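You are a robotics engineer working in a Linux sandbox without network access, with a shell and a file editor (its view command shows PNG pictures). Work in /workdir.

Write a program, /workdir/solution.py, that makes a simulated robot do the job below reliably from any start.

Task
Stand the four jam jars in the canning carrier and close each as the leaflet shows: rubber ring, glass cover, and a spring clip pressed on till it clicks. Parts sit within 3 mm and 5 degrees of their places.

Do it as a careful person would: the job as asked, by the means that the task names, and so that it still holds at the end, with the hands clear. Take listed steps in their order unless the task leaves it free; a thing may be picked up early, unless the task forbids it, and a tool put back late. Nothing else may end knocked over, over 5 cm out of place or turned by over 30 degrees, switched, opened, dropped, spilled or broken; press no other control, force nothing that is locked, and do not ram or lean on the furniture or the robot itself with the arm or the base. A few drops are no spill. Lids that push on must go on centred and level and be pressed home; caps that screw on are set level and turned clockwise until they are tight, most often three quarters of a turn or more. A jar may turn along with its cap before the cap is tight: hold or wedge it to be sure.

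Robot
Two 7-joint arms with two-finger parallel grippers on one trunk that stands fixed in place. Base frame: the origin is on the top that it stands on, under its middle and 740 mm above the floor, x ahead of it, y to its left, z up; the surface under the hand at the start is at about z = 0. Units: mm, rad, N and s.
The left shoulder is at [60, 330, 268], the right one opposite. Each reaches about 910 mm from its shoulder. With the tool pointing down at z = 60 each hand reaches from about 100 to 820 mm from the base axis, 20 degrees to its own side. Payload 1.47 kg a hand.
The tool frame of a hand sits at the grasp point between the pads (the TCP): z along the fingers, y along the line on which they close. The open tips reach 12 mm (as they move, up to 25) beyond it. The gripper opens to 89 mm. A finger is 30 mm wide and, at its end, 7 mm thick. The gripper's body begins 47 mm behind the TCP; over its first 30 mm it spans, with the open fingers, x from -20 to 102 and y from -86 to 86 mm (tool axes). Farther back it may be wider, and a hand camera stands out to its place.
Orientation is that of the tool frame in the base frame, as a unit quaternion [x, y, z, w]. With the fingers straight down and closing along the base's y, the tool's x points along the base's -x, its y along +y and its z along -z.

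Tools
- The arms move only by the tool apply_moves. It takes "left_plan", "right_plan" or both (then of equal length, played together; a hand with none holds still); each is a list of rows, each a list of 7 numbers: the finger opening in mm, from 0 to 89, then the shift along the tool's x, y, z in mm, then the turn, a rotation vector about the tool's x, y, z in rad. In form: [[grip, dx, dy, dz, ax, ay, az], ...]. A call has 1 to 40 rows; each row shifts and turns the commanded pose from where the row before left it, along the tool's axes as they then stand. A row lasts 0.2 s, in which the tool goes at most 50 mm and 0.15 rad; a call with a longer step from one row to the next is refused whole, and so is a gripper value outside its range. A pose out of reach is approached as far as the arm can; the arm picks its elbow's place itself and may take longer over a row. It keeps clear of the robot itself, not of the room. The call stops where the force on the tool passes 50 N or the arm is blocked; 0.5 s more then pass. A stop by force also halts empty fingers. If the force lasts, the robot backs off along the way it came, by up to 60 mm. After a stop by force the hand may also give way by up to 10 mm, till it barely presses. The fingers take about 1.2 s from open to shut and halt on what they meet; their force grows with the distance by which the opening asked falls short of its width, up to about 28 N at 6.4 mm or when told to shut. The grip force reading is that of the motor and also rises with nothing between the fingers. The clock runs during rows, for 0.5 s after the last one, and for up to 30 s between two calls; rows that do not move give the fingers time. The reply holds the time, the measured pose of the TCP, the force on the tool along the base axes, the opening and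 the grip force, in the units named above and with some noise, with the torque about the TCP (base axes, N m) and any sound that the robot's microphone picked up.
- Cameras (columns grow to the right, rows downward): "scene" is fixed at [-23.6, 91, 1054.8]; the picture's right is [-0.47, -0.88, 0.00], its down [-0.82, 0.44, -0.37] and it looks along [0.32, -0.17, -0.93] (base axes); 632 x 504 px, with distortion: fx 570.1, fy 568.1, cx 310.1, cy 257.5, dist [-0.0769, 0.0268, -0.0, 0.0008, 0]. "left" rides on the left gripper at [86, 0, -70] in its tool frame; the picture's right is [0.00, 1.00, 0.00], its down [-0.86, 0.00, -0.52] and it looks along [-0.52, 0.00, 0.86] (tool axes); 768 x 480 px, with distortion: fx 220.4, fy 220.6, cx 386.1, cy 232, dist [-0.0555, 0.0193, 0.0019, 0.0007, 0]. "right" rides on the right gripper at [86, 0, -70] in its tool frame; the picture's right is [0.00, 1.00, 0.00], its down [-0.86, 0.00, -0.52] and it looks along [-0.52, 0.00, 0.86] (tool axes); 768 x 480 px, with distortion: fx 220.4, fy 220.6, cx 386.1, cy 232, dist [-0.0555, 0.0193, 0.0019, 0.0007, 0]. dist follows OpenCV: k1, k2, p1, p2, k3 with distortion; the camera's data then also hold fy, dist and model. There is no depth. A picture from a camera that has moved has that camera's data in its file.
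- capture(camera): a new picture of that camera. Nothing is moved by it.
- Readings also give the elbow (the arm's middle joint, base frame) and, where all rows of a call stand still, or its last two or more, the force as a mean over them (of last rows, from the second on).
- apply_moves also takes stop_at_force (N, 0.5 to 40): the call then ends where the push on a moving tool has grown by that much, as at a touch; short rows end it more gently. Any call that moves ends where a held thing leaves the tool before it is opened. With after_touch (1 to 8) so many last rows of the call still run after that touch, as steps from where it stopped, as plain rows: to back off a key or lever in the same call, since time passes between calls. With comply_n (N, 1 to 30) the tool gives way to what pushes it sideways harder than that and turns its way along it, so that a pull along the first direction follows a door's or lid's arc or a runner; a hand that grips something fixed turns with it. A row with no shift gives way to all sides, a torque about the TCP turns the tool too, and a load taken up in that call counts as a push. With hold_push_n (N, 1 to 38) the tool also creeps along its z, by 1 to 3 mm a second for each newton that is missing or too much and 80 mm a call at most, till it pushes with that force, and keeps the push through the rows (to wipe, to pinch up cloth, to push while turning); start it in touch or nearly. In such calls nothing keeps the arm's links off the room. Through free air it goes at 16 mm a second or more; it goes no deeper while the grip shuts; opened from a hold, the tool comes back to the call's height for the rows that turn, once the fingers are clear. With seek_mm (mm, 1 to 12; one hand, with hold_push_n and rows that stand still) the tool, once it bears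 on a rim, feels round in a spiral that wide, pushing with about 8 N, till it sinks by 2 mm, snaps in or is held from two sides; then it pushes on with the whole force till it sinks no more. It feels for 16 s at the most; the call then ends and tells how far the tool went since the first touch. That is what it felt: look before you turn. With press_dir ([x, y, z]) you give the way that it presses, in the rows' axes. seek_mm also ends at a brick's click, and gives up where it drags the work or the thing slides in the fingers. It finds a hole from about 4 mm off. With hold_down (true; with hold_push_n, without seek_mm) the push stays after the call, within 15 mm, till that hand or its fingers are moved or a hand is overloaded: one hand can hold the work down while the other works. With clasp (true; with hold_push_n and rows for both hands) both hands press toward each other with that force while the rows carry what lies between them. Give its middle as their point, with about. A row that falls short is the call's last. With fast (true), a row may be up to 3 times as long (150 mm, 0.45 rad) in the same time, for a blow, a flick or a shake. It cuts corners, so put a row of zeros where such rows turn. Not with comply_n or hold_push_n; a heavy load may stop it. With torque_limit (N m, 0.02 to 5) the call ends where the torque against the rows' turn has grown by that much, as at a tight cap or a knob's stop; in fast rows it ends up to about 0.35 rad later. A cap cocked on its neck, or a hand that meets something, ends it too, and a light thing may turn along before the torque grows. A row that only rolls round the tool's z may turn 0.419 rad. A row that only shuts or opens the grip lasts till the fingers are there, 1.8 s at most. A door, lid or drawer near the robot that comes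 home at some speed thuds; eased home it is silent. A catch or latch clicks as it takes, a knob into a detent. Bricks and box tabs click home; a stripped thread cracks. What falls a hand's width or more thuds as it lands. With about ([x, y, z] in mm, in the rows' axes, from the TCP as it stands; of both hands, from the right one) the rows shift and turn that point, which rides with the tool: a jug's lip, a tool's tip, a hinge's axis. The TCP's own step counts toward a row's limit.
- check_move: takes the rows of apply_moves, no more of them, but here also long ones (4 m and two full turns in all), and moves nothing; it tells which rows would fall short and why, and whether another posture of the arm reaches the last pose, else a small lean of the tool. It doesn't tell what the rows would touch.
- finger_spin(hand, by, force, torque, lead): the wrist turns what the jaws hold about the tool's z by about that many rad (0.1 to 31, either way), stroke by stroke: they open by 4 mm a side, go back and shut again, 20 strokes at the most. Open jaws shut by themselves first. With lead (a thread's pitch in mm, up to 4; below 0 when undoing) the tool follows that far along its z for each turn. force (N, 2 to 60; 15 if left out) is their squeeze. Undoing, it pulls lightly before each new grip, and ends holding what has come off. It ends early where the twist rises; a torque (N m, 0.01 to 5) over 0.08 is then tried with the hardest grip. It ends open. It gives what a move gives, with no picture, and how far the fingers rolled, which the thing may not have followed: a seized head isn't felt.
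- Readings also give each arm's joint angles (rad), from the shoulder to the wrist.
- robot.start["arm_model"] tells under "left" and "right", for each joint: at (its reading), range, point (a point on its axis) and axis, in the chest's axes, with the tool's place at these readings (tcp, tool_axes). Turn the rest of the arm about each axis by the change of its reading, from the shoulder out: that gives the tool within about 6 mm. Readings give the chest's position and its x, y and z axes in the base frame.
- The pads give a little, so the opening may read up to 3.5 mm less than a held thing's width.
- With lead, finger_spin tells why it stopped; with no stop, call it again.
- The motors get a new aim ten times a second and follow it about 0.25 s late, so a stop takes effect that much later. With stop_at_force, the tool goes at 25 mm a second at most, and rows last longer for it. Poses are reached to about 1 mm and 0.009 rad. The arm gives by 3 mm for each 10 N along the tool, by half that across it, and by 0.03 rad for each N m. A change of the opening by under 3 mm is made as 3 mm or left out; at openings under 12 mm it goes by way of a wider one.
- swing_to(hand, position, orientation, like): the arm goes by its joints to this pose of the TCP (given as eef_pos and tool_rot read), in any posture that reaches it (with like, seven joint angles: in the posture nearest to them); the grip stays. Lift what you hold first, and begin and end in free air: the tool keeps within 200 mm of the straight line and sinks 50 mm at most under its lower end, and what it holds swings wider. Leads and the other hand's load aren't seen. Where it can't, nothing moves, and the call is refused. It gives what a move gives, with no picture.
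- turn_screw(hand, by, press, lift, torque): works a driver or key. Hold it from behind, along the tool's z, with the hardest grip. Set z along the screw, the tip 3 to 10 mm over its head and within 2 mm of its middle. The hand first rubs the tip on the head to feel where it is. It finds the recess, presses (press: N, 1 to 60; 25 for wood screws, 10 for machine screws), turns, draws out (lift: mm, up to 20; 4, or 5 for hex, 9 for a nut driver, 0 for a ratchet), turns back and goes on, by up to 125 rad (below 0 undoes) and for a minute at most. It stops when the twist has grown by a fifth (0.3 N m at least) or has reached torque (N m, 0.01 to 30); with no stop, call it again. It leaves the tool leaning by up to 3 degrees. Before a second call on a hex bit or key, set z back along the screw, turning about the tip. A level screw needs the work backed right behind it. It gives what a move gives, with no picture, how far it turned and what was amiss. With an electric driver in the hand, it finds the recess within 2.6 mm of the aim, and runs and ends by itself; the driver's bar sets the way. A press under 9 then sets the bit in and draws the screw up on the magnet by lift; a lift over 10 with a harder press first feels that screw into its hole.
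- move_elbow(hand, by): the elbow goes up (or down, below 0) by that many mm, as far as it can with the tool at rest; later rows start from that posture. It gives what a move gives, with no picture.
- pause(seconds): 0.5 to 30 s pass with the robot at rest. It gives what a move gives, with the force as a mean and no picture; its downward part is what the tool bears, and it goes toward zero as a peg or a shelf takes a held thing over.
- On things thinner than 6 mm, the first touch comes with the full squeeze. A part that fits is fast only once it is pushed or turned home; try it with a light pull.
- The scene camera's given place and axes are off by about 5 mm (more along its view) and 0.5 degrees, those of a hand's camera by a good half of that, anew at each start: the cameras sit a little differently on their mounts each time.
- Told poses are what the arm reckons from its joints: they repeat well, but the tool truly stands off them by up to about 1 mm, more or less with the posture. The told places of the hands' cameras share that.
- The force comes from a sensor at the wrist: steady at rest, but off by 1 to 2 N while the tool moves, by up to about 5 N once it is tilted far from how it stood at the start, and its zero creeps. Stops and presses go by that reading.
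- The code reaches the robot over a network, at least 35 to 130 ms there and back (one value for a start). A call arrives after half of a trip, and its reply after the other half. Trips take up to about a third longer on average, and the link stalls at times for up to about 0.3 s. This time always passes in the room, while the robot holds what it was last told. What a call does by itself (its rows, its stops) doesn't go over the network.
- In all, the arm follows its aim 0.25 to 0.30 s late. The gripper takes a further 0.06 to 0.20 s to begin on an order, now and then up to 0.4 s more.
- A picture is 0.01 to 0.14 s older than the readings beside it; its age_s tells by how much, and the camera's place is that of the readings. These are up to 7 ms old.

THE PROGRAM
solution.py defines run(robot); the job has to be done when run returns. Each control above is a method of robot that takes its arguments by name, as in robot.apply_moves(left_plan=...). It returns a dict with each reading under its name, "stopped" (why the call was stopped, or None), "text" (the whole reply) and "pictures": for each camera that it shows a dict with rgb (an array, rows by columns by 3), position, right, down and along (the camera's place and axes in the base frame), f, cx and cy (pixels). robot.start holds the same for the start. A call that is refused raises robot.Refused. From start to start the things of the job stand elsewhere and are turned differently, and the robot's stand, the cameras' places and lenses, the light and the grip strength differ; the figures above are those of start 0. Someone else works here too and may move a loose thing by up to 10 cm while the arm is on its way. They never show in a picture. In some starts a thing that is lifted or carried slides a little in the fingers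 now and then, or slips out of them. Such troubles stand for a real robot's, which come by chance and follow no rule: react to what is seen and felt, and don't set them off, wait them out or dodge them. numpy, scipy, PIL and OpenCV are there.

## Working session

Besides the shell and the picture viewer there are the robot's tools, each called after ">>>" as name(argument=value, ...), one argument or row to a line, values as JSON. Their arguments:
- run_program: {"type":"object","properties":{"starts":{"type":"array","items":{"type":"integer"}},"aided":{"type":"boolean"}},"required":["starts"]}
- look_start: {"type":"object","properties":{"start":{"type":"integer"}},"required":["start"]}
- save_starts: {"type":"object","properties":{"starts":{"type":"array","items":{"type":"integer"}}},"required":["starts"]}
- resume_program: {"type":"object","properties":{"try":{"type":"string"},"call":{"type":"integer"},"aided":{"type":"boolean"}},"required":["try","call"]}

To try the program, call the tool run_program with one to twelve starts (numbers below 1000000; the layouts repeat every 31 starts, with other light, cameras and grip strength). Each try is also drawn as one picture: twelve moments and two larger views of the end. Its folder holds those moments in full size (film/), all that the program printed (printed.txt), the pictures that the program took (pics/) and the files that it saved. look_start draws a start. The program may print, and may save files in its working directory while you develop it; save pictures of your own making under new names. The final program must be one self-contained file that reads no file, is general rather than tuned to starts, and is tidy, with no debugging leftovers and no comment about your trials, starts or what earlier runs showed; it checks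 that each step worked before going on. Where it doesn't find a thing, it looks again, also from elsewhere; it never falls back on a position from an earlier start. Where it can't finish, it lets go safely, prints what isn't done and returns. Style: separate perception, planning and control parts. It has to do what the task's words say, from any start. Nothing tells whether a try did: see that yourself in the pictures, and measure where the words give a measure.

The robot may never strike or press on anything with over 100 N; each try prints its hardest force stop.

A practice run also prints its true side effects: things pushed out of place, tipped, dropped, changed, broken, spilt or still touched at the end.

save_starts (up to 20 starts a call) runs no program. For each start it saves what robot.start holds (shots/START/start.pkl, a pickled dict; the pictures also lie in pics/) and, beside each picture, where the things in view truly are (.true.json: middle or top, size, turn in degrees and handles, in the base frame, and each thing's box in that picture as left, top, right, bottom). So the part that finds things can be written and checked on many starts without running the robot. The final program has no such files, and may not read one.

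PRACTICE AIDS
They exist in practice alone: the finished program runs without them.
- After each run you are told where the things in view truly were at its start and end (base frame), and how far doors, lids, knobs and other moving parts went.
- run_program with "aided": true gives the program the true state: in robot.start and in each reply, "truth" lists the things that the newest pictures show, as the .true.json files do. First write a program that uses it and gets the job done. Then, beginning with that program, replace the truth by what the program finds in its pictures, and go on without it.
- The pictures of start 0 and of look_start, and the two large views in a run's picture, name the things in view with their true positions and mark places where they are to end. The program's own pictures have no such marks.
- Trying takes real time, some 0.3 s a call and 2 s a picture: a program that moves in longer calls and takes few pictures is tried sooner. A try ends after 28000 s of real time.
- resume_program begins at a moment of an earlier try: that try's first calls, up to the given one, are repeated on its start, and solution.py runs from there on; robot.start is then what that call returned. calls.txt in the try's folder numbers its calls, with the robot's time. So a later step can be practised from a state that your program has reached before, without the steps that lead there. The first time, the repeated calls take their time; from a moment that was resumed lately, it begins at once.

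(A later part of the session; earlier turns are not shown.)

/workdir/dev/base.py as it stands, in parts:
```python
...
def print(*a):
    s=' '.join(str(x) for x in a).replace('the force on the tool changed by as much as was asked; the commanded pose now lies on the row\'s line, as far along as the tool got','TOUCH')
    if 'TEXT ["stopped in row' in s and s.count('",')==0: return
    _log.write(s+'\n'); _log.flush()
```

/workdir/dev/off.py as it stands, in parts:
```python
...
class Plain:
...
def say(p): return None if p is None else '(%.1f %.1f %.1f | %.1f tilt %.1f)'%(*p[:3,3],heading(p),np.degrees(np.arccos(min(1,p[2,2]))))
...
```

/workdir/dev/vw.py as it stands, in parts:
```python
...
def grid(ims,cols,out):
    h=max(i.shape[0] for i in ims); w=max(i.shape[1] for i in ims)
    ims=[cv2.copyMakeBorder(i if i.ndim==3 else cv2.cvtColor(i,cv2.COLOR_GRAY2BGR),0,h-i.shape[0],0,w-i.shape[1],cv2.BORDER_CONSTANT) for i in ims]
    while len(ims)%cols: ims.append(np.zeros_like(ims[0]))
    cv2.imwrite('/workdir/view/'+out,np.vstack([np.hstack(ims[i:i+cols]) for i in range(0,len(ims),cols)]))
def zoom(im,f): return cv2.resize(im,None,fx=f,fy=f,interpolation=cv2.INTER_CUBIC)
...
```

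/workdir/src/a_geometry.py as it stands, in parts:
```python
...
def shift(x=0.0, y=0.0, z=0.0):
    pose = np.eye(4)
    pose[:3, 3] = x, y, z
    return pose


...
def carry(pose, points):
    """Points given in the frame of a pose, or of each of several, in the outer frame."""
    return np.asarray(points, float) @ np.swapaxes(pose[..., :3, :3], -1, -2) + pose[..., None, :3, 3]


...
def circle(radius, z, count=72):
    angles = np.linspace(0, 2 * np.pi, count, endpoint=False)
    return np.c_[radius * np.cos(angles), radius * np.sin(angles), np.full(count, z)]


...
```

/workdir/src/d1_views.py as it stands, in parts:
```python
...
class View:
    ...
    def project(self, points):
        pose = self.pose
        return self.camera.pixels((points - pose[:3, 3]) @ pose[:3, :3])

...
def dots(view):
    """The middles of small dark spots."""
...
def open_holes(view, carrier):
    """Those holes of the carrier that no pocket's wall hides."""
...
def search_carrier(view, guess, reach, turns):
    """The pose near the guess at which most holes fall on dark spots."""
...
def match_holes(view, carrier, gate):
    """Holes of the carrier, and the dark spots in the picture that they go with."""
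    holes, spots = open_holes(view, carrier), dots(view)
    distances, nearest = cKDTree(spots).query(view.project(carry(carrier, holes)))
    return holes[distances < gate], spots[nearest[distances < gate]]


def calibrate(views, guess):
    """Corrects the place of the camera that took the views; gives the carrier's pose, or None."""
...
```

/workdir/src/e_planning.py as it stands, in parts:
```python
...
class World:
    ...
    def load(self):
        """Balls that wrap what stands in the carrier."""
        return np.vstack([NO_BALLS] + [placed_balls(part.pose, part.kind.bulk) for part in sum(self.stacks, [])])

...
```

>>> run_program(
  starts=[230,231,232,233,234,235,236,237,238,239,240,241],
)

```text
start 230: the program ran to its end; ended at 1427 s after 1158 calls; force stops 0; side effects: none; picture: runs/041_start230/film.png
truly, at the start (base frame, mm): canning carrier middle [177.0, -25.0, 33.0], turned 79.0 degrees; fresh jam jar middle [120.0, 223.0, 38.0], turned 40.0 degrees; rubber sealing ring middle [230.0, -205.0, 17.0], turned -90.0 degrees; glass cover middle [277.0, 211.0, 6.0], turned 46.0 degrees; fresh jam jar middle [158.0, 389.0, 38.0], turned -18.0 degrees; rubber sealing ring middle [232.0, -286.0, 17.0], turned -90.0 degrees; glass cover middle [420.0, 356.0, 6.0], turned -124.0 degrees; fresh jam jar middle [449.0, 158.0, 38.0], turned -142.0 degrees; rubber sealing ring middle [323.0, -207.0, 17.0], turned -90.0 degrees; glass cover middle [303.0, 407.0, 6.0], turned 150.0 degrees; fresh jam jar middle [388.0, 261.0, 38.0], turned 106.0 degrees; rubber sealing ring middle [320.0, -295.0, 17.0], turned -90.0 degrees; glass cover middle [438.0, 12.0, 6.0], turned 63.0 degrees; spring clip middle [325.0, -421.0,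 7.0], turned -46.0 degrees; spring clip middle [366.0, -95.0, 7.0], turned -67.0 degrees; spring clip middle [437.0, -322.0, 7.0], turned 71.0 degrees
truly, at the end (base frame, mm): canning carrier middle [177.0, -25.0, 33.0], turned 79.0 degrees; fresh jam jar middle [211.0, -75.0, 43.0], turned 136.0 degrees; rubber sealing ring middle [148.0, 23.0, 75.0], turned 79.0 degrees; glass cover middle [125.0, -61.0, 82.0], turned 21.0 degrees; fresh jam jar middle [143.0, 24.0, 43.0], turned -25.0 degrees; rubber sealing ring middle [216.0, -76.0, 75.0], turned 78.0 degrees; glass cover middle [210.0, -75.0, 82.0], turned -180.0 degrees; fresh jam jar middle [126.0, -60.0, 43.0], turned 178.0 degrees; rubber sealing ring middle [131.0, -62.0, 75.0], turned 80.0 degrees; glass cover middle [143.0, 24.0, 82.0], turned -10.0 degrees; fresh jam jar middle [226.0, 9.0, 43.0], turned 67.0 degrees; rubber sealing ring middle [231.0, 7.0, 75.0], turned 78.0 degrees; glass cover middle [225.0, 8.0, 82.0], turned 51.0 degrees; spring clip middle [226.0, 9.0, 82.0], turned 79.0 degrees; spring clip middle [143.0, 24.0, 82.0], turned -101.0 degrees; spring clip middle [211.0, -75.0, 82.0], turned 79.0 degrees

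start 231: the program ran to its end; ended at 1137 s after 974 calls; force stops 2, the hardest at 51 N; side effects: none; picture: runs/041_start231/film.png
truly, at the start (base frame, mm): canning carrier middle [275.0, -152.0, 33.0], turned -148.0 degrees; fresh jam jar middle [251.0, 185.0, 38.0], turned -84.0 degrees; rubber sealing ring middle [289.0, -372.0, 17.0], turned -87.0 degrees; glass cover middle [243.0, 41.0, 6.0], turned -47.0 degrees; fresh jam jar middle [381.0, 208.0, 38.0], turned -150.0 degrees; rubber sealing ring middle [280.0, -445.0, 17.0], turned -90.0 degrees; glass cover middle [127.0, 116.0, 6.0], turned -138.0 degrees; fresh jam jar middle [469.0, -74.0, 38.0], turned -65.0 degrees; rubber sealing ring middle [370.0, -355.0, 17.0], turned -90.0 degrees; glass cover middle [516.0, 194.0, 6.0], turned 97.0 degrees; fresh jam jar middle [517.0, -234.0, 38.0], turned -171.0 degrees; rubber sealing ring middle [371.0, -442.0, 17.0], turned -93.0 degrees; glass cover middle [356.0, 72.0, 6.0], turned -90.0 degrees; spring clip middle [137.0, -410.0, 7.0], turned -120.0 degrees; spring clip middle [390.0, -637.0, 7.0], turned 159.0 degrees; spring clip middle [509.0, -342.0, 7.0], turned -143.0 degrees
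truly, at the end (base frame, mm): canning carrier middle [275.0, -151.0, 33.0], turned -148.0 degrees; fresh jam jar middle [261.0, -212.0, 43.0], turned -67.0 degrees; rubber sealing ring middle [219.0, -143.0, 75.0], turned 32.0 degrees; glass cover middle [216.0, -139.0, 82.0], turned -30.0 degrees; fresh jam jar middle [216.0, -138.0, 43.0], turned 123.0 degrees; rubber sealing ring middle [337.0, -170.0, 75.0], turned 33.0 degrees; glass cover middle [260.0, -213.0, 82.0], turned -136.0 degrees; fresh jam jar middle [333.0, -166.0, 43.0], turned -108.0 degrees; rubber sealing ring middle [292.0, -97.0, 75.0], turned 32.0 degrees; glass cover middle [333.0, -167.0, 82.0], turned 40.0 degrees; fresh jam jar middle [290.0, -93.0, 43.0], turned -138.0 degrees; rubber sealing ring middle [264.0, -216.0, 75.0], turned 34.0 degrees; glass cover middle [290.0, -93.0, 82.0], turned -74.0 degrees; spring clip middle [333.0, -166.0, 82.0], turned -148.0 degrees; spring clip middle [216.0, -138.0, 82.0], turned 31.0 degrees; spring clip middle [290.0, -93.0, 82.0], turned 32.0 degrees

start 232: the program ran to its end; ended at 1033 s after 848 calls; force stops 0; side effects: none; picture: runs/041_start232/film.png
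truly, at the start (base frame, mm): canning carrier middle [436.0, 31.0, 33.0], turned 169.0 degrees; fresh jam jar middle [319.0, 277.0, 38.0], turned -124.0 degrees; rubber sealing ring middle [288.0, -159.0, 17.0], turned -88.0 degrees; glass cover middle [174.0, 450.0, 6.0], turned 144.0 degrees; fresh jam jar middle [196.0, 338.0, 38.0], turned 144.0 degrees; rubber sealing ring middle [280.0, -245.0, 17.0], turned -90.0 degrees; glass cover middle [535.0, 313.0, 6.0], turned -161.0 degrees; fresh jam jar middle [395.0, 474.0, 38.0], turned 39.0 degrees; rubber sealing ring middle [370.0, -157.0, 17.0], turned -90.0 degrees; glass cover middle [245.0, 81.0, 6.0], turned 134.0 degrees; fresh jam jar middle [444.0, 264.0, 38.0], turned -149.0 degrees; rubber sealing ring middle [370.0, -245.0, 17.0], turned -90.0 degrees; glass cover middle [112.0, 105.0, 6.0], turned -106.0 degrees; spring clip middle [151.0, -220.0, 7.0], turned 165.0 degrees; spring clip middle [289.0, -406.0, 7.0], turned -176.0 degrees; spring clip middle [399.0, -424.0, 7.0], turned 42.0 degrees
truly, at the end (base frame, mm): canning carrier middle [436.0, 31.0, 33.0], turned 169.0 degrees; fresh jam jar middle [386.0, -2.0, 43.0], turned -153.0 degrees; rubber sealing ring middle [384.0, -7.0, 75.0], turned -11.0 degrees; glass cover middle [471.0, -18.0, 82.0], turned 43.0 degrees; fresh jam jar middle [403.0, 81.0, 43.0], turned -154.0 degrees; rubber sealing ring middle [486.0, 59.0, 75.0], turned -11.0 degrees; glass cover middle [385.0, -1.0, 82.0], turned 143.0 degrees; fresh jam jar middle [470.0, -19.0, 43.0], turned 44.0 degrees; rubber sealing ring middle [470.0, -24.0, 75.0], turned -10.0 degrees; glass cover middle [402.0, 80.0, 82.0], turned 108.0 degrees; fresh jam jar middle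 [487.0, 64.0, 43.0], turned -159.0 degrees; rubber sealing ring middle [402.0, 76.0, 75.0], turned -10.0 degrees; glass cover middle [486.0, 63.0, 82.0], turned -163.0 degrees; spring clip middle [386.0, -2.0, 82.0], turned 169.0 degrees; spring clip middle [470.0, -19.0, 82.0], turned 168.0 degrees; spring clip middle [403.0, 81.0, 82.0], turned -12.0 degrees

start 233: the program ran to its end; ended at 1367 s after 1043 calls; force stops 0; side effects: none; picture: runs/041_start233/film.png
truly, at the start (base frame, mm): canning carrier middle [513.0, -192.0, 33.0], turned 46.0 degrees; fresh jam jar middle [19.0, -131.0, 38.0], turned -33.0 degrees; rubber sealing ring middle [721.0, -61.0, 17.0], turned 2.0 degrees; glass cover middle [383.0, 89.0, 6.0], turned 134.0 degrees; fresh jam jar middle [309.0, -129.0, 38.0], turned 129.0 degrees; rubber sealing ring middle [795.0, -62.0, 17.0], turned -2.0 degrees; glass cover middle [147.0, 91.0, 6.0], turned -27.0 degrees; fresh jam jar middle [269.0, 171.0, 38.0], turned 108.0 degrees; rubber sealing ring middle [714.0, 20.0, 17.0], turned -1.0 degrees; glass cover middle [281.0, 11.0, 6.0], turned -69.0 degrees; fresh jam jar middle [524.0, 80.0, 38.0], turned 94.0 degrees; rubber sealing ring middle [795.0, 21.0, 17.0], turned 0.0 degrees; glass cover middle [216.0, -283.0, 6.0], turned -142.0 degrees; spring clip middle [708.0, 119.0, 7.0], turned 176.0 degrees; spring clip middle [743.0, 222.0, 7.0], turned 177.0 degrees; spring clip middle [611.0, 80.0, 7.0], turned 155.0 degrees
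truly, at the end (base frame, mm): canning carrier middle [513.0, -192.0, 33.0], turned 47.0 degrees; fresh jam jar middle [576.0, -190.0, 43.0], turned 178.0 degrees; rubber sealing ring middle [572.0, -187.0, 75.0], turned -132.0 degrees; glass cover middle [576.0, -190.0, 82.0], turned 92.0 degrees; fresh jam jar middle [453.0, -195.0, 43.0], turned 118.0 degrees; rubber sealing ring middle [507.0, -129.0, 75.0], turned -133.0 degrees; glass cover middle [517.0, -254.0, 82.0], turned -100.0 degrees; fresh jam jar middle [516.0, -254.0, 43.0], turned 35.0 degrees; rubber sealing ring middle [512.0, -251.0, 75.0], turned -132.0 degrees; glass cover middle [454.0, -195.0, 82.0], turned -124.0 degrees; fresh jam jar middle [511.0, -132.0, 43.0], turned 125.0 degrees; rubber sealing ring middle [450.0, -192.0, 75.0], turned -132.0 degrees; glass cover middle [510.0, -132.0, 82.0], turned -126.0 degrees; spring clip middle [511.0, -132.0, 82.0], turned -134.0 degrees; spring clip middle [516.0, -254.0, 82.0], turned 47.0 degrees; spring clip middle [453.0, -195.0, 82.0], turned -134.0 degrees

start 234: the program ran to its end; ended at 1618 s after 1253 calls; force stops 0; side effects: none; picture: runs/041_start234/film.png
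truly, at the start (base frame, mm): canning carrier middle [360.0, -159.0, 33.0], turned -91.0 degrees; fresh jam jar middle [221.0, 102.0, 38.0], turned 57.0 degrees; rubber sealing ring middle [233.0, -320.0, 17.0], turned -87.0 degrees; glass cover middle [375.0, 145.0, 6.0], turned -126.0 degrees; fresh jam jar middle [517.0, 272.0, 38.0], turned 174.0 degrees; rubber sealing ring middle [230.0, -395.0, 17.0], turned -90.0 degrees; glass cover middle [498.0, 120.0, 6.0], turned 25.0 degrees; fresh jam jar middle [395.0, 34.0, 38.0], turned -25.0 degrees; rubber sealing ring middle [320.0, -305.0, 17.0], turned -90.0 degrees; glass cover middle [388.0, 235.0, 6.0], turned 90.0 degrees; fresh jam jar middle [171.0, 258.0, 38.0], turned 113.0 degrees; rubber sealing ring middle [320.0, -380.0, 17.0], turned -88.0 degrees; glass cover middle [204.0, -69.0, 6.0], turned 76.0 degrees; spring clip middle [482.0, -320.0, 7.0], turned 114.0 degrees; spring clip middle [515.0, -200.0, 7.0], turned 49.0 degrees; leaflet middle [661.0, -104.0, 133.0], turned -90.0 degrees
truly, at the end (base frame, mm): canning carrier middle [360.0, -159.0, 33.0], turned -91.0 degrees; fresh jam jar middle [403.0, -118.0, 43.0], turned 72.0 degrees; rubber sealing ring middle [398.0, -117.0, 75.0], turned -93.0 degrees; glass cover middle [403.0, -118.0, 82.0], turned -142.0 degrees; fresh jam jar middle [317.0, -114.0, 43.0], turned 37.0 degrees; rubber sealing ring middle [312.0, -114.0, 75.0], turned -91.0 degrees; glass cover middle [315.0, -200.0, 82.0], turned 23.0 degrees; fresh jam jar middle [315.0, -200.0, 43.0], turned -41.0 degrees; rubber sealing ring middle [396.0, -203.0, 75.0], turned -92.0 degrees; glass cover middle [401.0, -201.0, 82.0], turned 75.0 degrees; fresh jam jar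 middle [401.0, -202.0, 43.0], turned 157.0 degrees; rubber sealing ring middle [310.0, -199.0, 75.0], turned -91.0 degrees; glass cover middle [317.0, -114.0, 82.0], turned 75.0 degrees; spring clip middle [403.0, -118.0, 82.0], turned -91.0 degrees; spring clip middle [401.0, -202.0, 82.0], turned -92.0 degrees; spring clip middle [315.0, -200.0, 82.0], turned 91.0 degrees

start 235: the program ran to its end; ended at 1594 s after 1224 calls; force stops 0; side effects: none; picture: runs/041_start235/film.png
truly, at the start (base frame, mm): canning carrier middle [266.0, -163.0, 33.0], turned -179.0 degrees; fresh jam jar middle [447.0, 25.0, 38.0], turned -85.0 degrees; rubber sealing ring middle [280.0, -355.0, 17.0], turned -90.0 degrees; glass cover middle [218.0, 16.0, 6.0], turned -75.0 degrees; fresh jam jar middle [417.0, 163.0, 38.0], turned 89.0 degrees; rubber sealing ring middle [280.0, -445.0, 17.0], turned -90.0 degrees; glass cover middle [383.0, 307.0, 6.0], turned 98.0 degrees; fresh jam jar middle [539.0, 31.0, 38.0], turned -100.0 degrees; rubber sealing ring middle [372.0, -369.0, 17.0], turned -92.0 degrees; glass cover middle [548.0, -151.0, 6.0], turned -41.0 degrees; fresh jam jar middle [451.0, -144.0, 38.0], turned -75.0 degrees; rubber sealing ring middle [370.0, -445.0, 17.0], turned -90.0 degrees; glass cover middle [242.0, 134.0, 6.0], turned -78.0 degrees; spring clip middle [477.0, -630.0, 7.0], turned 93.0 degrees; spring clip middle [113.0, -465.0, 7.0], turned 54.0 degrees; spring clip middle [527.0, -430.0, 7.0], turned 29.0 degrees
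truly, at the end (base frame, mm): canning carrier middle [266.0, -162.0, 33.0], turned -179.0 degrees; fresh jam jar middle [309.0, -205.0, 43.0], turned -173.0 degrees; rubber sealing ring middle [226.0, -201.0, 75.0], turned -180.0 degrees; glass cover middle [309.0, -206.0, 82.0], turned -89.0 degrees; fresh jam jar middle [225.0, -205.0, 43.0], turned 52.0 degrees; rubber sealing ring middle [309.0, -201.0, 75.0], turned -178.0 degrees; glass cover middle [225.0, -205.0, 82.0], turned 55.0 degrees; fresh jam jar middle [307.0, -119.0, 43.0], turned -129.0 degrees; rubber sealing ring middle [307.0, -114.0, 75.0], turned -178.0 degrees; glass cover middle [221.0, -121.0, 82.0], turned -40.0 degrees; fresh jam jar middle [221.0, -120.0, 43.0], turned -163.0 degrees; glass cover middle [307.0, -121.0, 82.0], turned -107.0 degrees; spring clip middle [307.0, -119.0, 82.0], turned 1.0 degrees; spring clip middle [309.0, -205.0, 82.0], turned 1.0 degrees; spring clip middle [225.0, -205.0, 82.0], turned 1.0 degrees; spring clip middle [221.0, -120.0, 82.0], turned -179.0 degrees

start 236: the program ran to its end; ended at 1143 s after 928 calls; force stops 0; side effects: none; picture: runs/041_start236/film.png
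truly, at the start (base frame, mm): canning carrier middle [416.0, -176.0, 33.0], turned -23.0 degrees; fresh jam jar middle [213.0, 291.0, 38.0], turned 113.0 degrees; rubber sealing ring middle [289.0, -354.0, 17.0], turned -88.0 degrees; glass cover middle [161.0, -80.0, 6.0], turned -157.0 degrees; fresh jam jar middle [340.0, 292.0, 38.0], turned 26.0 degrees; rubber sealing ring middle [280.0, -445.0, 17.0], turned -90.0 degrees; glass cover middle [220.0, 210.0, 6.0], turned -6.0 degrees; fresh jam jar middle [488.0, 215.0, 38.0], turned -46.0 degrees; rubber sealing ring middle [370.0, -355.0, 17.0], turned -90.0 degrees; glass cover middle [287.0, 21.0, 6.0], turned -5.0 degrees; fresh jam jar middle [408.0, 32.0, 38.0], turned 40.0 degrees; rubber sealing ring middle [370.0, -434.0, 17.0], turned -92.0 degrees; glass cover middle [163.0, 50.0, 6.0], turned -178.0 degrees; spring clip middle [225.0, -245.0, 7.0], turned 16.0 degrees; spring clip middle [131.0, -488.0, 7.0], turned 14.0 degrees; spring clip middle [553.0, -478.0, 7.0], turned -91.0 degrees
truly, at the end (base frame, mm): canning carrier middle [416.0, -176.0, 33.0], turned -23.0 degrees; fresh jam jar middle [392.0, -120.0, 43.0], turned 117.0 degrees; rubber sealing ring middle [390.0, -125.0, 75.0], turned -23.0 degrees; glass cover middle [358.0, -200.0, 82.0], turned 150.0 degrees; fresh jam jar middle [437.0, -233.0, 43.0], turned -18.0 degrees; rubber sealing ring middle [470.0, -159.0, 75.0], turned -24.0 degrees; glass cover middle [472.0, -156.0, 82.0], turned -59.0 degrees; fresh jam jar middle [472.0, -155.0, 43.0], turned -85.0 degrees; rubber sealing ring middle [356.0, -204.0, 75.0], turned -22.0 degrees; glass cover middle [437.0, -234.0, 82.0], turned -44.0 degrees; fresh jam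 jar middle [359.0, -200.0, 43.0], turned 3.0 degrees; rubber sealing ring middle [435.0, -238.0, 75.0], turned -23.0 degrees; glass cover middle [392.0, -120.0, 82.0], turned 130.0 degrees; spring clip middle [359.0, -200.0, 82.0], turned -23.0 degrees; spring clip middle [437.0, -233.0, 82.0], turned -23.0 degrees; spring clip middle [472.0, -155.0, 82.0], turned -23.0 degrees

start 237: the program ran to its end; ended at 1070 s after 879 calls; force stops 0; side effects: none; picture: runs/041_start237/film.png
truly, at the start (base frame, mm): canning carrier middle [271.0, -209.0, 33.0], turned 5.0 degrees; fresh jam jar middle [206.0, 212.0, 38.0], turned 13.0 degrees; rubber sealing ring middle [281.0, -464.0, 17.0], turned -89.0 degrees; glass cover middle [435.0, -185.0, 6.0], turned -27.0 degrees; fresh jam jar middle [71.0, -149.0, 38.0], turned -75.0 degrees; rubber sealing ring middle [280.0, -545.0, 17.0], turned -90.0 degrees; glass cover middle [308.0, 77.0, 6.0], turned -139.0 degrees; fresh jam jar middle [592.0, 20.0, 38.0], turned -72.0 degrees; rubber sealing ring middle [370.0, -455.0, 17.0], turned -90.0 degrees; glass cover middle [337.0, -372.0, 6.0], turned 126.0 degrees; fresh jam jar middle [454.0, -44.0, 38.0], turned 17.0 degrees; rubber sealing ring middle [370.0, -545.0, 17.0], turned -90.0 degrees; glass cover middle [442.0, 149.0, 6.0], turned -107.0 degrees; spring clip middle [127.0, -671.0, 7.0], turned -16.0 degrees; spring clip middle [372.0, -700.0, 7.0], turned 151.0 degrees; spring clip middle [533.0, -260.0, 7.0], turned 126.0 degrees
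truly, at the end (base frame, mm): canning carrier middle [271.0, -209.0, 33.0], turned 5.0 degrees; fresh jam jar middle [317.0, -248.0, 43.0], turned -41.0 degrees; rubber sealing ring middle [223.0, -175.0, 75.0], turned 5.0 degrees; glass cover middle [309.0, -162.0, 82.0], turned 9.0 degrees; fresh jam jar middle [223.0, -170.0, 43.0], turned -145.0 degrees; rubber sealing ring middle [317.0, -253.0, 75.0], turned 6.0 degrees; glass cover middle [222.0, -169.0, 82.0], turned -149.0 degrees; fresh jam jar middle [231.0, -255.0, 43.0], turned -80.0 degrees; rubber sealing ring middle [310.0, -168.0, 75.0], turned 5.0 degrees; glass cover middle [231.0, -254.0, 82.0], turned -108.0 degrees; fresh jam jar middle [309.0, -163.0, 43.0], turned 7.0 degrees; rubber sealing ring middle [232.0, -260.0, 75.0], turned 5.0 degrees; glass cover middle [317.0, -247.0, 82.0], turned -102.0 degrees; spring clip middle [317.0, -248.0, 82.0], turned 5.0 degrees; spring clip middle [309.0, -163.0, 82.0], turned 5.0 degrees; spring clip middle [231.0, -255.0, 82.0], turned -175.0 degrees

start 238: the program ran to its end; ended at 1120 s after 902 calls; force stops 0; side effects: none; picture: runs/041_start238/film.png
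truly, at the start (base frame, mm): canning carrier middle [271.0, -4.0, 33.0], turned -18.0 degrees; fresh jam jar middle [434.0, 203.0, 38.0], turned 29.0 degrees; rubber sealing ring middle [287.0, -264.0, 17.0], turned -98.0 degrees; glass cover middle [440.0, 429.0, 6.0], turned -9.0 degrees; fresh jam jar middle [534.0, 249.0, 38.0], turned -76.0 degrees; rubber sealing ring middle [288.0, -344.0, 17.0], turned -90.0 degrees; glass cover middle [230.0, 165.0, 6.0], turned 2.0 degrees; fresh jam jar middle [527.0, 140.0, 38.0], turned 112.0 degrees; rubber sealing ring middle [370.0, -255.0, 17.0], turned -90.0 degrees; glass cover middle [298.0, 284.0, 6.0], turned -86.0 degrees; fresh jam jar middle [494.0, -206.0, 38.0], turned -159.0 degrees; rubber sealing ring middle [370.0, -330.0, 17.0], turned -86.0 degrees; glass cover middle [215.0, 326.0, 6.0], turned -164.0 degrees; spring clip middle [492.0, -507.0, 7.0], turned 83.0 degrees; spring clip middle [500.0, -342.0, 7.0], turned -164.0 degrees; spring clip middle [303.0, -448.0, 7.0], turned -17.0 degrees
truly, at the end (base frame, mm): canning carrier middle [271.0, -4.0, 33.0], turned -18.0 degrees; fresh jam jar middle [324.0, 23.0, 43.0], turned -4.0 degrees; rubber sealing ring middle [217.0, -28.0, 75.0], turned 161.0 degrees; glass cover middle [216.0, -33.0, 82.0], turned -88.0 degrees; fresh jam jar middle [216.0, -32.0, 43.0], turned -124.0 degrees; rubber sealing ring middle [244.0, 54.0, 75.0], turned 163.0 degrees; glass cover middle [243.0, 49.0, 82.0], turned -15.0 degrees; fresh jam jar middle [243.0, 49.0, 43.0], turned 153.0 degrees; rubber sealing ring middle [299.0, -52.0, 75.0], turned 162.0 degrees; glass cover middle [298.0, -57.0, 82.0], turned -134.0 degrees; fresh jam jar middle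 [298.0, -57.0, 43.0], turned -95.0 degrees; rubber sealing ring middle [326.0, 29.0, 75.0], turned 162.0 degrees; glass cover middle [324.0, 23.0, 82.0], turned 179.0 degrees; spring clip middle [298.0, -57.0, 82.0], turned -18.0 degrees; spring clip middle [216.0, -32.0, 82.0], turned -19.0 degrees; spring clip middle [324.0, 23.0, 82.0], turned -18.0 degrees

start 239: the program ran to its end; ended at 1993 s after 1562 calls; force stops 0; side effects: none; picture: runs/041_start239/film.png
truly, at the start (base frame, mm): canning carrier middle [165.0, -156.0, 33.0], turned 169.0 degrees; fresh jam jar middle [355.0, -181.0, 38.0], turned -14.0 degrees; rubber sealing ring middle [280.0, -455.0, 17.0], turned -90.0 degrees; glass cover middle [446.0, 168.0, 6.0], turned -96.0 degrees; fresh jam jar middle [212.0, 108.0, 38.0], turned -60.0 degrees; rubber sealing ring middle [285.0, -534.0, 17.0], turned -92.0 degrees; glass cover middle [531.0, -38.0, 6.0], turned 58.0 degrees; fresh jam jar middle [483.0, -140.0, 38.0], turned 73.0 degrees; rubber sealing ring middle [370.0, -455.0, 17.0], turned -90.0 degrees; glass cover middle [542.0, -372.0, 6.0], turned -67.0 degrees; fresh jam jar middle [440.0, -51.0, 38.0], turned -6.0 degrees; rubber sealing ring middle [370.0, -545.0, 17.0], turned -90.0 degrees; glass cover middle [374.0, 49.0, 6.0], turned -100.0 degrees; spring clip middle [85.0, -505.0, 7.0], turned 4.0 degrees; spring clip middle [210.0, -763.0, 7.0], turned 24.0 degrees; spring clip middle [193.0, -597.0, 7.0], turned -38.0 degrees
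truly, at the end (base frame, mm): canning carrier middle [165.0, -156.0, 33.0], turned 169.0 degrees; fresh jam jar middle [216.0, -122.0, 43.0], turned -25.0 degrees; rubber sealing ring middle [215.0, -127.0, 75.0], turned -11.0 degrees; glass cover middle [198.0, -207.0, 82.0], turned -138.0 degrees; fresh jam jar middle [113.0, -191.0, 43.0], turned 16.0 degrees; rubber sealing ring middle [197.0, -211.0, 75.0], turned -9.0 degrees; glass cover middle [132.0, -105.0, 82.0], turned 62.0 degrees; fresh jam jar middle [198.0, -206.0, 43.0], turned 170.0 degrees; rubber sealing ring middle [130.0, -110.0, 75.0], turned -10.0 degrees; glass cover middle [113.0, -191.0, 82.0], turned 47.0 degrees; fresh jam jar middle [131.0, -105.0, 43.0], turned 13.0 degrees; rubber sealing ring middle [112.0, -196.0, 75.0], turned -7.0 degrees; glass cover middle [217.0, -122.0, 82.0], turned -111.0 degrees; spring clip middle [113.0, -191.0, 82.0], turned -11.0 degrees; spring clip middle [198.0, -206.0, 82.0], turned 169.0 degrees; spring clip middle [131.0, -105.0, 82.0], turned -10.0 degrees

start 240: the program ran to its end; ended at 1374 s after 1083 calls; force stops 0; side effects: none; picture: runs/041_start240/film.png
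truly, at the start (base frame, mm): canning carrier middle [167.0, 156.0, 33.0], turned 92.0 degrees; fresh jam jar middle [293.0, 494.0, 38.0], turned -104.0 degrees; rubber sealing ring middle [289.0, -58.0, 17.0], turned -94.0 degrees; glass cover middle [458.0, 172.0, 6.0], turned 101.0 degrees; fresh jam jar middle [314.0, 329.0, 38.0], turned -169.0 degrees; rubber sealing ring middle [285.0, -142.0, 17.0], turned -90.0 degrees; glass cover middle [162.0, 608.0, 6.0], turned -79.0 degrees; fresh jam jar middle [404.0, 352.0, 38.0], turned 106.0 degrees; rubber sealing ring middle [370.0, -55.0, 17.0], turned -90.0 degrees; glass cover middle [569.0, 111.0, 6.0], turned -177.0 degrees; fresh jam jar middle [509.0, 415.0, 38.0], turned 43.0 degrees; rubber sealing ring middle [370.0, -145.0, 17.0], turned -90.0 degrees; glass cover middle [486.0, 530.0, 6.0], turned 87.0 degrees; spring clip middle [441.0, -281.0, 7.0], turned -13.0 degrees; spring clip middle [524.0, 27.0, 7.0], turned -83.0 degrees; spring clip middle [525.0, 289.0, 7.0], turned 22.0 degrees
truly, at the end (base frame, mm): canning carrier middle [167.0, 156.0, 33.0], turned 92.0 degrees; fresh jam jar middle [123.0, 198.0, 43.0], turned -117.0 degrees; rubber sealing ring middle [215.0, 202.0, 75.0], turned 92.0 degrees; glass cover middle [127.0, 112.0, 82.0], turned -167.0 degrees; fresh jam jar middle [213.0, 113.0, 43.0], turned 118.0 degrees; rubber sealing ring middle [128.0, 199.0, 75.0], turned 92.0 degrees; glass cover middle [122.0, 199.0, 82.0], turned 165.0 degrees; fresh jam jar middle [127.0, 112.0, 43.0], turned 62.0 degrees; rubber sealing ring middle [218.0, 113.0, 75.0], turned 91.0 degrees; glass cover middle [209.0, 202.0, 82.0], turned -173.0 degrees; fresh jam jar middle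 [210.0, 202.0, 43.0], turned 109.0 degrees; rubber sealing ring middle [132.0, 112.0, 75.0], turned 92.0 degrees; glass cover middle [213.0, 113.0, 82.0], turned 13.0 degrees; spring clip middle [123.0, 198.0, 82.0], turned -88.0 degrees; spring clip middle [210.0, 202.0, 82.0], turned -88.0 degrees; spring clip middle [127.0, 112.0, 82.0], turned -88.0 degrees

start 241: the program ran to its end; ended at 388 s after 269 calls; force stops 0; side effects: none; picture: runs/041_start241/film.png
truly, at the start (base frame, mm): canning carrier middle [222.0, 49.0, 33.0], turned 93.0 degrees; fresh jam jar middle [264.0, 527.0, 38.0], turned 71.0 degrees; rubber sealing ring middle [284.0, -162.0, 17.0], turned -86.0 degrees; glass cover middle [544.0, 210.0, 6.0], turned -102.0 degrees; fresh jam jar middle [326.0, 427.0, 38.0], turned 162.0 degrees; rubber sealing ring middle [280.0, -245.0, 17.0], turned -90.0 degrees; glass cover middle [200.0, 324.0, 6.0], turned -85.0 degrees; fresh jam jar middle [545.0, 343.0, 38.0], turned -176.0 degrees; rubber sealing ring middle [370.0, -166.0, 17.0], turned -91.0 degrees; glass cover middle [497.0, 89.0, 6.0], turned -33.0 degrees; fresh jam jar middle [403.0, 224.0, 38.0], turned -133.0 degrees; rubber sealing ring middle [370.0, -245.0, 17.0], turned -90.0 degrees; glass cover middle [330.0, 333.0, 6.0], turned -120.0 degrees; spring clip middle [514.0, -188.0, 7.0], turned 160.0 degrees; spring clip middle [521.0, -321.0, 7.0], turned -130.0 degrees; spring clip middle [442.0, -366.0, 7.0], turned 91.0 degrees
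truly, at the end (base frame, mm): canning carrier middle [222.0, 49.0, 33.0], turned 93.0 degrees; fresh jam jar middle [264.0, 527.0, 38.0], turned 71.0 degrees; rubber sealing ring middle [284.0, -162.0, 17.0], turned -86.0 degrees; glass cover middle [544.0, 210.0, 6.0], turned -102.0 degrees; fresh jam jar middle [326.0, 427.0, 38.0], turned 162.0 degrees; rubber sealing ring middle [280.0, -245.0, 17.0], turned -90.0 degrees; glass cover middle [200.0, 324.0, 6.0], turned -85.0 degrees; fresh jam jar middle [545.0, 343.0, 38.0], turned -176.0 degrees; rubber sealing ring middle [370.0, -166.0, 17.0], turned -91.0 degrees; glass cover middle [497.0, 89.0, 6.0], turned -33.0 degrees; fresh jam jar middle [403.0, 224.0, 38.0], turned -133.0 degrees; rubber sealing ring middle [370.0, -245.0, 17.0], turned -90.0 degrees; glass cover middle [330.0, 333.0, 6.0], turned -120.0 degrees; spring clip middle [514.0, -188.0, 7.0], turned 160.0 degrees; spring clip middle [521.0, -321.0, 7.0], turned -130.0 degrees; spring clip middle [442.0, -366.0, 7.0], turned 91.0 degrees
Not done, because the carrier was not found. Not in place: 4 of the jars, 4 of the rings, 4 of the covers, 4 of the clips.
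```

View /workdir/runs/041_start241/film.png

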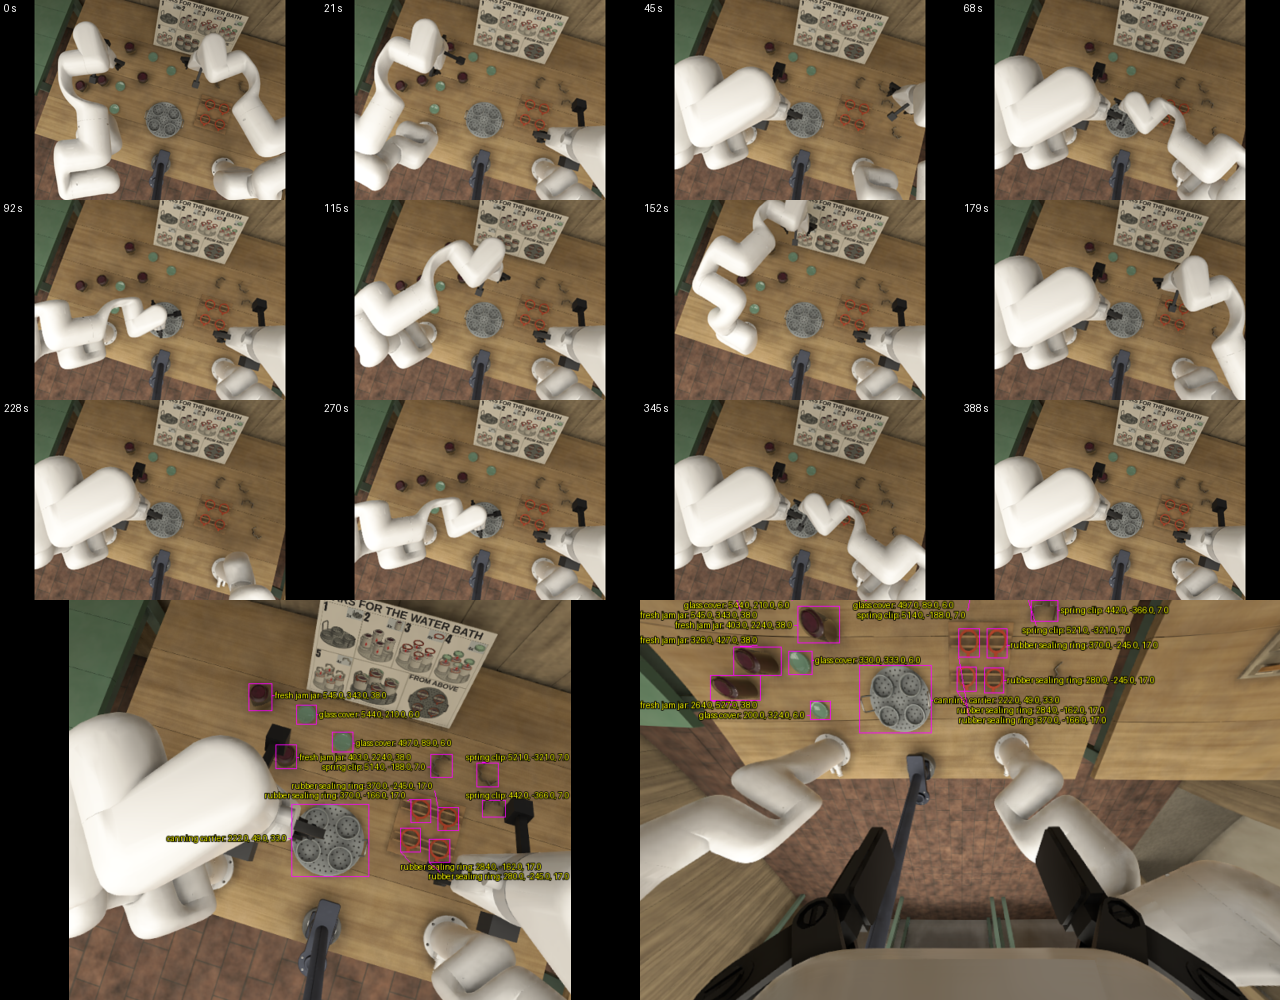

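```bash
cd /workdir; cat dev/plain.py; cat dev/off.py; ls runs/041_start241/pics | head -150 | tr '\n' ' '; python3 dev/plain.py 041_start241 | cut -c1-160 | head -120
```

```text
"plain.py RUN [from to]: where the hand was at each picture of a run without hooks"
import sys,glob,json,os,numpy as np
F=sorted(glob.glob(f'/workdir/runs/{sys.argv[1]}/pics/*_[lr]*.json'),key=lambda f:int(os.path.basename(f).split('_')[0]))
a,b=(map(int,sys.argv[2:4]) if len(sys.argv)>2 else (0,1e9)); out=[]
for f in F:
    n=int(os.path.basename(f).split('_')[0])
    if a<=n<=b and 'true' not in f:
        p=json.load(open(f)); y=np.array(p['right']); d=np.array(p['down']); al=np.array(p['along'])
        x=-0.86*d-0.52*al; z=-0.52*d+0.86*al; t=np.array(p['position'])-86*x/np.linalg.norm(x)+70*z/np.linalg.norm(z)
        out.append('%d%s(%d,%d,%d)'%(n,os.path.basename(f).split('_')[1][0],*t))
print(' '.join(out))
exec(open('/workdir/dev/env.py').read())
import json
class Plain:
    "views of a run without hooks"
    def __init__(s,run,cal,carrier):
        s.run=run; s.F={}
        for f in glob.glob(f'/workdir/runs/{run}/pics/*_[lr]*.png'):
            n=int(os.path.basename(f).split('_')[0]); s.F[n if n else os.path.basename(f)[4:-4]]=f
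        s.cam={}
        for h in HANDS:
            p=s.pic(h); y,d,al=(np.array(p[k]) for k in ('right','down','along'))
            a=np.arctan2(0.52,0.86); x=-np.cos(a)*d-np.sin(a)*al; z=-np.sin(a)*d+np.cos(a)*al
            tool=rigid(np.array(p['position'])-86*x+70*z,Rotation.from_matrix(np.c_[x,y,z]))
            s.cam[h]=HandCamera(p,tool)
        first=sorted(k for k in s.F if isinstance(k,int))[:12]
        learn_bench_colour([s.V(n) for n in first])
        s.carrier=shift(*carrier[:2])@spin(carrier[2])
        for ns in cal:
            c=calibrate([s.V(n) for n in ns],s.carrier); print('cal',None if c is None else (c[:2,3],round(heading(c),1)))
            if c is not None: s.carrier=c
    def pic(s,n):
        f=s.F[n]; p=json.load(open(f[:-3]+'json')); p['rgb']=cv2.imread(f)[...,::-1]; return p
    def V(s,n,width=88):
        p=s.pic(n); cam=s.cam['left' if 'left' in s.F[n] else 'right']
        v=View(p,cam,placed_balls(told_pose(p)@inv(cam.mount),hand_balls(width))); v.bgr=p['rgb'][...,::-1].copy(); return v
def say(p): return None if p is None else '(%.1f %.1f %.1f | %.1f tilt %.1f)'%(*p[:3,3],heading(p),np.degrees(np.arccos(min(1,p[2,2]))))
CARRIERS={206:(271,-209,5),207:(271,-4,-18),208:(165,-156,169),209:(167,156,92),210:(223,49,93),211:(269,-35,-5),212:(253,141,147),213:(190,-19,86),214:(331,41,-179),215:(210,52,-9),216:(239,-79,-95),217:(243,-74,-159)}
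def plain(run,carrier):
    r=Plain(run,[],carrier); r.N=sorted(k for k in r.F if isinstance(k,int)); r.T={}
    for n in r.N:
        p=json.load(open(r.F[n][:-3]+'json')); r.T[n]=told_pose(p)@inv(r.cam['left' if 'left' in r.F[n] else 'right'].mount)
    for h in HANDS:
        ns=[n for n in r.N[:26] if h in r.F[n] and abs(r.T[n][2,3]-160)<3][:3]
        c=calibrate([r.V(n) for n in ns],r.carrier)
        if c is not None: r.carrier=c
    return r
000_left.json 000_left.png 000_right.json 000_right.png 000_scene.json 000_scene.png 009_left.json 009_left.png 012_left.json 012_left.png 016_left.json 016_left.png 019_left.json 019_left.png 023_left.json 023_left.png 026_left.json 026_left.png 034_right.json 034_right.png 038_right.json 038_right.png 041_right.json 041_right.png 045_right.json 045_right.png 048_right.json 048_right.png 052_right.json 052_right.png 056_right.json 056_right.png 060_right.json 060_right.png 063_right.json 063_right.png 072_left.json 072_left.png 076_left.json 076_left.png 079_left.json 079_left.png 083_left.json 083_left.png 087_left.json 087_left.png 090_left.json 090_left.png 095_left.json 095_left.png 098_left.json 098_left.png 102_left.json 102_left.png 105_left.json 105_left.png 109_left.json 109_left.png 112_left.json 112_left.png 115_left.json 115_left.png 119_left.json 119_left.png 122_left.json 122_left.png 126_left.json 126_left.png 129_left.json 129_left.png 133_left.json 133_left.png 136_left.json 136_left.png 139_left.json 139_left.png 148_right.json 148_right.png 151_right.json 151_right.png 154_right.json 154_right.png 157_right.json 157_right.png 161_right.json 161_right.png 164_right.json 164_right.png 167_right.json 167_right.png 170_right.json 170_right.png 174_right.json 174_right.png 177_right.json 177_right.png 181_right.json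 181_right.png 184_right.json 184_right.png 187_right.json 187_right.png 191_right.json 191_right.png 196_right.json 196_right.png 199_right.json 199_right.png 203_right.json 203_right.png 210_left.json 210_left.png 214_left.json 214_left.png 217_left.json 217_left.png 220_left.json 220_left.png 223_left.json 223_left.png 227_left.json 227_left.png 231_left.json 231_left.png 234_left.json 234_left.png 238_left.json 238_left.png 241_left.json 241_left.png 244_left.json 244_left.png 247_left.json 247_left.png 254_right.json 254_right.png 257_right.json 257_right.png 260_right.json 260_right.png 263_right.json 263_right.png 266_right.json 266_right.png 269_right.json 269_right.png 273_right.json 273_right.png 276_right.json 276_right.png 0l(355,339,334) 0r(461,-24,267) 9l(380,90,331) 12l(380,289,331) 16l(380,289,331) 19l(340,299,331) 23l(410,189,331) 26l(361,60,331) 34r(379,-89,329) 38r(379,-289
```

```bash
cd /workdir; cat > /tmp/t53.py <<'EOF'
exec(open('/workdir/dev/off.py').read())
r=Plain('041_start241',[],(222,49,93))
for ns in ((56,60,63),(72,76,79),(83,87,90),(196,199,203),(210,214,217),(220,223,227)):
    V=[r.V(n) for n in ns]; V[0].camera.correction=np.eye(4)
    found=[search_carrier(v,r.carrier,22,range(60)) for v in V]
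    print(ns,[say(p) for p in found],[ (len(match_holes(v,p,2.2)[0]),len(open_holes(v,p)),len(dots(v))) for v,p in zip(V,found)])
    c=calibrate(V,r.carrier); print('   ',say(c),V[0].camera.correction[:3,3],Rotation.from_matrix(V[0].camera.correction[:3,:3]).as_rotvec(degrees=True))
ims=[]
for n in (56,72,76,79):
    v=r.V(n); c=v.project(carry(r.carrier,[(0,0,5)]))[0].round(); f=2; half=130
    im=zoom(cv2.getRectSubPix(v.bgr,(2*half+1,2*half+1),tuple(map(float,c))),f)
    for p in ((dots(v)-c+half+0.5)*f-0.5): cv2.circle(im,(int(p[0]*16),int(p[1]*16)),20,(0,255,0),-1,cv2.LINE_AA,4)
    ims.append(im)
grid(ims,2,'a.png')
EOF
python3 /tmp/t53.py
```

```text
(56, 60, 63) ['(219.0 52.0 0.0 | 93.0 tilt 0.0)', '(225.0 53.0 0.0 | 152.0 tilt 0.0)', '(224.0 47.0 0.0 | 93.0 tilt 0.0)'] [(69, 77, 1229), (63, 77, 1212), (62, 75, 1301)]
    (222.1 49.7 0.0 | 92.4 tilt 0.0) [-1.8   1.24  5.42] [-0.04  0.08  0.1 ]
(72, 76, 79) ['(225.0 51.0 0.0 | 152.0 tilt 0.0)', '(226.0 46.0 0.0 | 93.0 tilt 0.0)', '(221.0 47.0 0.0 | 93.0 tilt 0.0)'] [(17, 76, 1318), (16, 76, 1156), (15, 76, 1357)]
    None [0. 0. 0.] [0. 0. 0.]
(83, 87, 90) ['(224.0 31.0 0.0 | 93.0 tilt 0.0)', '(218.0 29.0 0.0 | 96.0 tilt 0.0)', '(214.0 34.0 0.0 | 100.0 tilt 0.0)'] [(16, 74, 1136), (13, 75, 1222), (14, 76, 1171)]
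    None [0. 0. 0.] [0. 0. 0.]
(196, 199, 203) ['(219.0 52.0 0.0 | 152.0 tilt 0.0)', '(225.0 53.0 0.0 | 93.0 tilt 0.0)', '(225.0 47.0 0.0 | 152.0 tilt 0.0)'] [(64, 76, 1206), (77, 77, 1189), (62, 77, 1344)]
    (222.2 49.9 0.0 | 92.6 tilt 0.0) [-1.78  1.31  5.53] [-0.01  0.15 -0.07]
(210, 214, 217) ['(225.0 51.0 0.0 | 152.0 tilt 0.0)', '(226.0 47.0 0.0 | 93.0 tilt 0.0)', '(221.0 47.0 0.0 | 93.0 tilt 0.0)'] [(16, 76, 1333), (17, 76, 1175), (16, 76, 1372)]
    None [0. 0. 0.] [0. 0. 0.]
(220, 223, 227) ['(225.0 46.0 0.0 | 93.0 tilt 0.0)', '(229.0 36.0 0.0 | 95.0 tilt 0.0)', '(210.0 46.0 0.0 | 150.0 tilt 0.0)'] [(11, 76, 1104), (15, 74, 1208), (17, 75, 1172)]
    None [0. 0. 0.] [0. 0. 0.]
```

View /workdir/view/a.png

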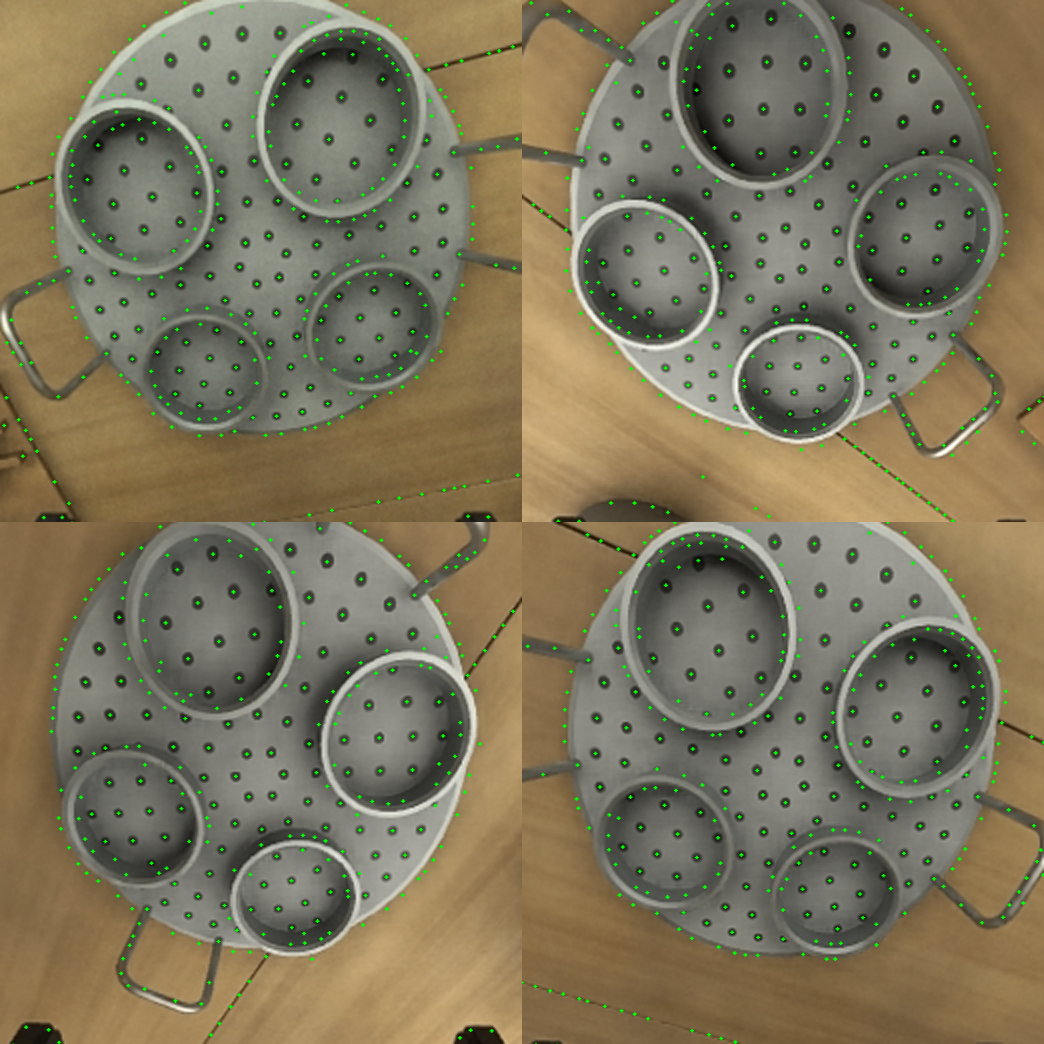

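```bash
cd /workdir; cat > /tmp/t54.py <<'EOF'
exec(open('/workdir/dev/off.py').read())
r=Plain('041_start241',[],(222,49,93))
for ns in ((72,76,79),(83,87,90)):
    V=[r.V(n) for n in ns]
    for dz in range(-20,21,4):
        V[0].camera.correction=shift(z=dz); t=time.process_time()
        found=[search_carrier(v,r.carrier,22,range(60)) for v in V]
        print(ns,dz,[len(match_holes(v,p,2.2)[0]) for v,p in zip(V,found)],round(time.process_time()-t,2))
import pickle
A=[]
for f in sorted(glob.glob('/workdir/runs/*/cal.pkl')):
    for h,c in pickle.load(open(f,'rb')).items(): A.append(np.r_[c[:3,3],Rotation.from_matrix(c[:3,:3]).as_rotvec(degrees=True)])
A=np.unique(np.round(A,0),axis=0); print(len(A),A.std(0),np.abs(A).max(0))
EOF
python3 /tmp/t54.py
```

```text
(72, 76, 79) -20 [14, 18, 16] 0.18
(72, 76, 79) -16 [14, 18, 15] 0.17
(72, 76, 79) -12 [17, 19, 11] 0.18
(72, 76, 79) -8 [16, 17, 16] 0.17
(72, 76, 79) -4 [16, 11, 20] 0.17
(72, 76, 79) 0 [17, 16, 15] 0.18
(72, 76, 79) 4 [32, 31, 25] 0.18
(72, 76, 79) 8 [58, 65, 56] 0.18
(72, 76, 79) 12 [62, 68, 66] 0.17
(72, 76, 79) 16 [63, 66, 65] 0.18
(72, 76, 79) 20 [33, 37, 32] 0.17
(83, 87, 90) -20 [16, 16, 17] 0.16
(83, 87, 90) -16 [17, 17, 11] 0.16
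(83, 87, 90) -12 [12, 16, 19] 0.16
(83, 87, 90) -8 [16, 16, 18] 0.16
(83, 87, 90) -4 [15, 15, 15] 0.16
(83, 87, 90) 0 [16, 13, 14] 0.17
(83, 87, 90) 4 [17, 18, 18] 0.15
(83, 87, 90) 8 [52, 55, 54] 0.16
(83, 87, 90) 12 [65, 64, 60] 0.16
(83, 87, 90) 16 [60, 58, 55] 0.16
(83, 87, 90) 20 [18, 19, 25] 0.17
161 [1.6  2.27 3.51 0.   0.   0.11] [ 4.  7. 13.  0.  0.  1.]
```

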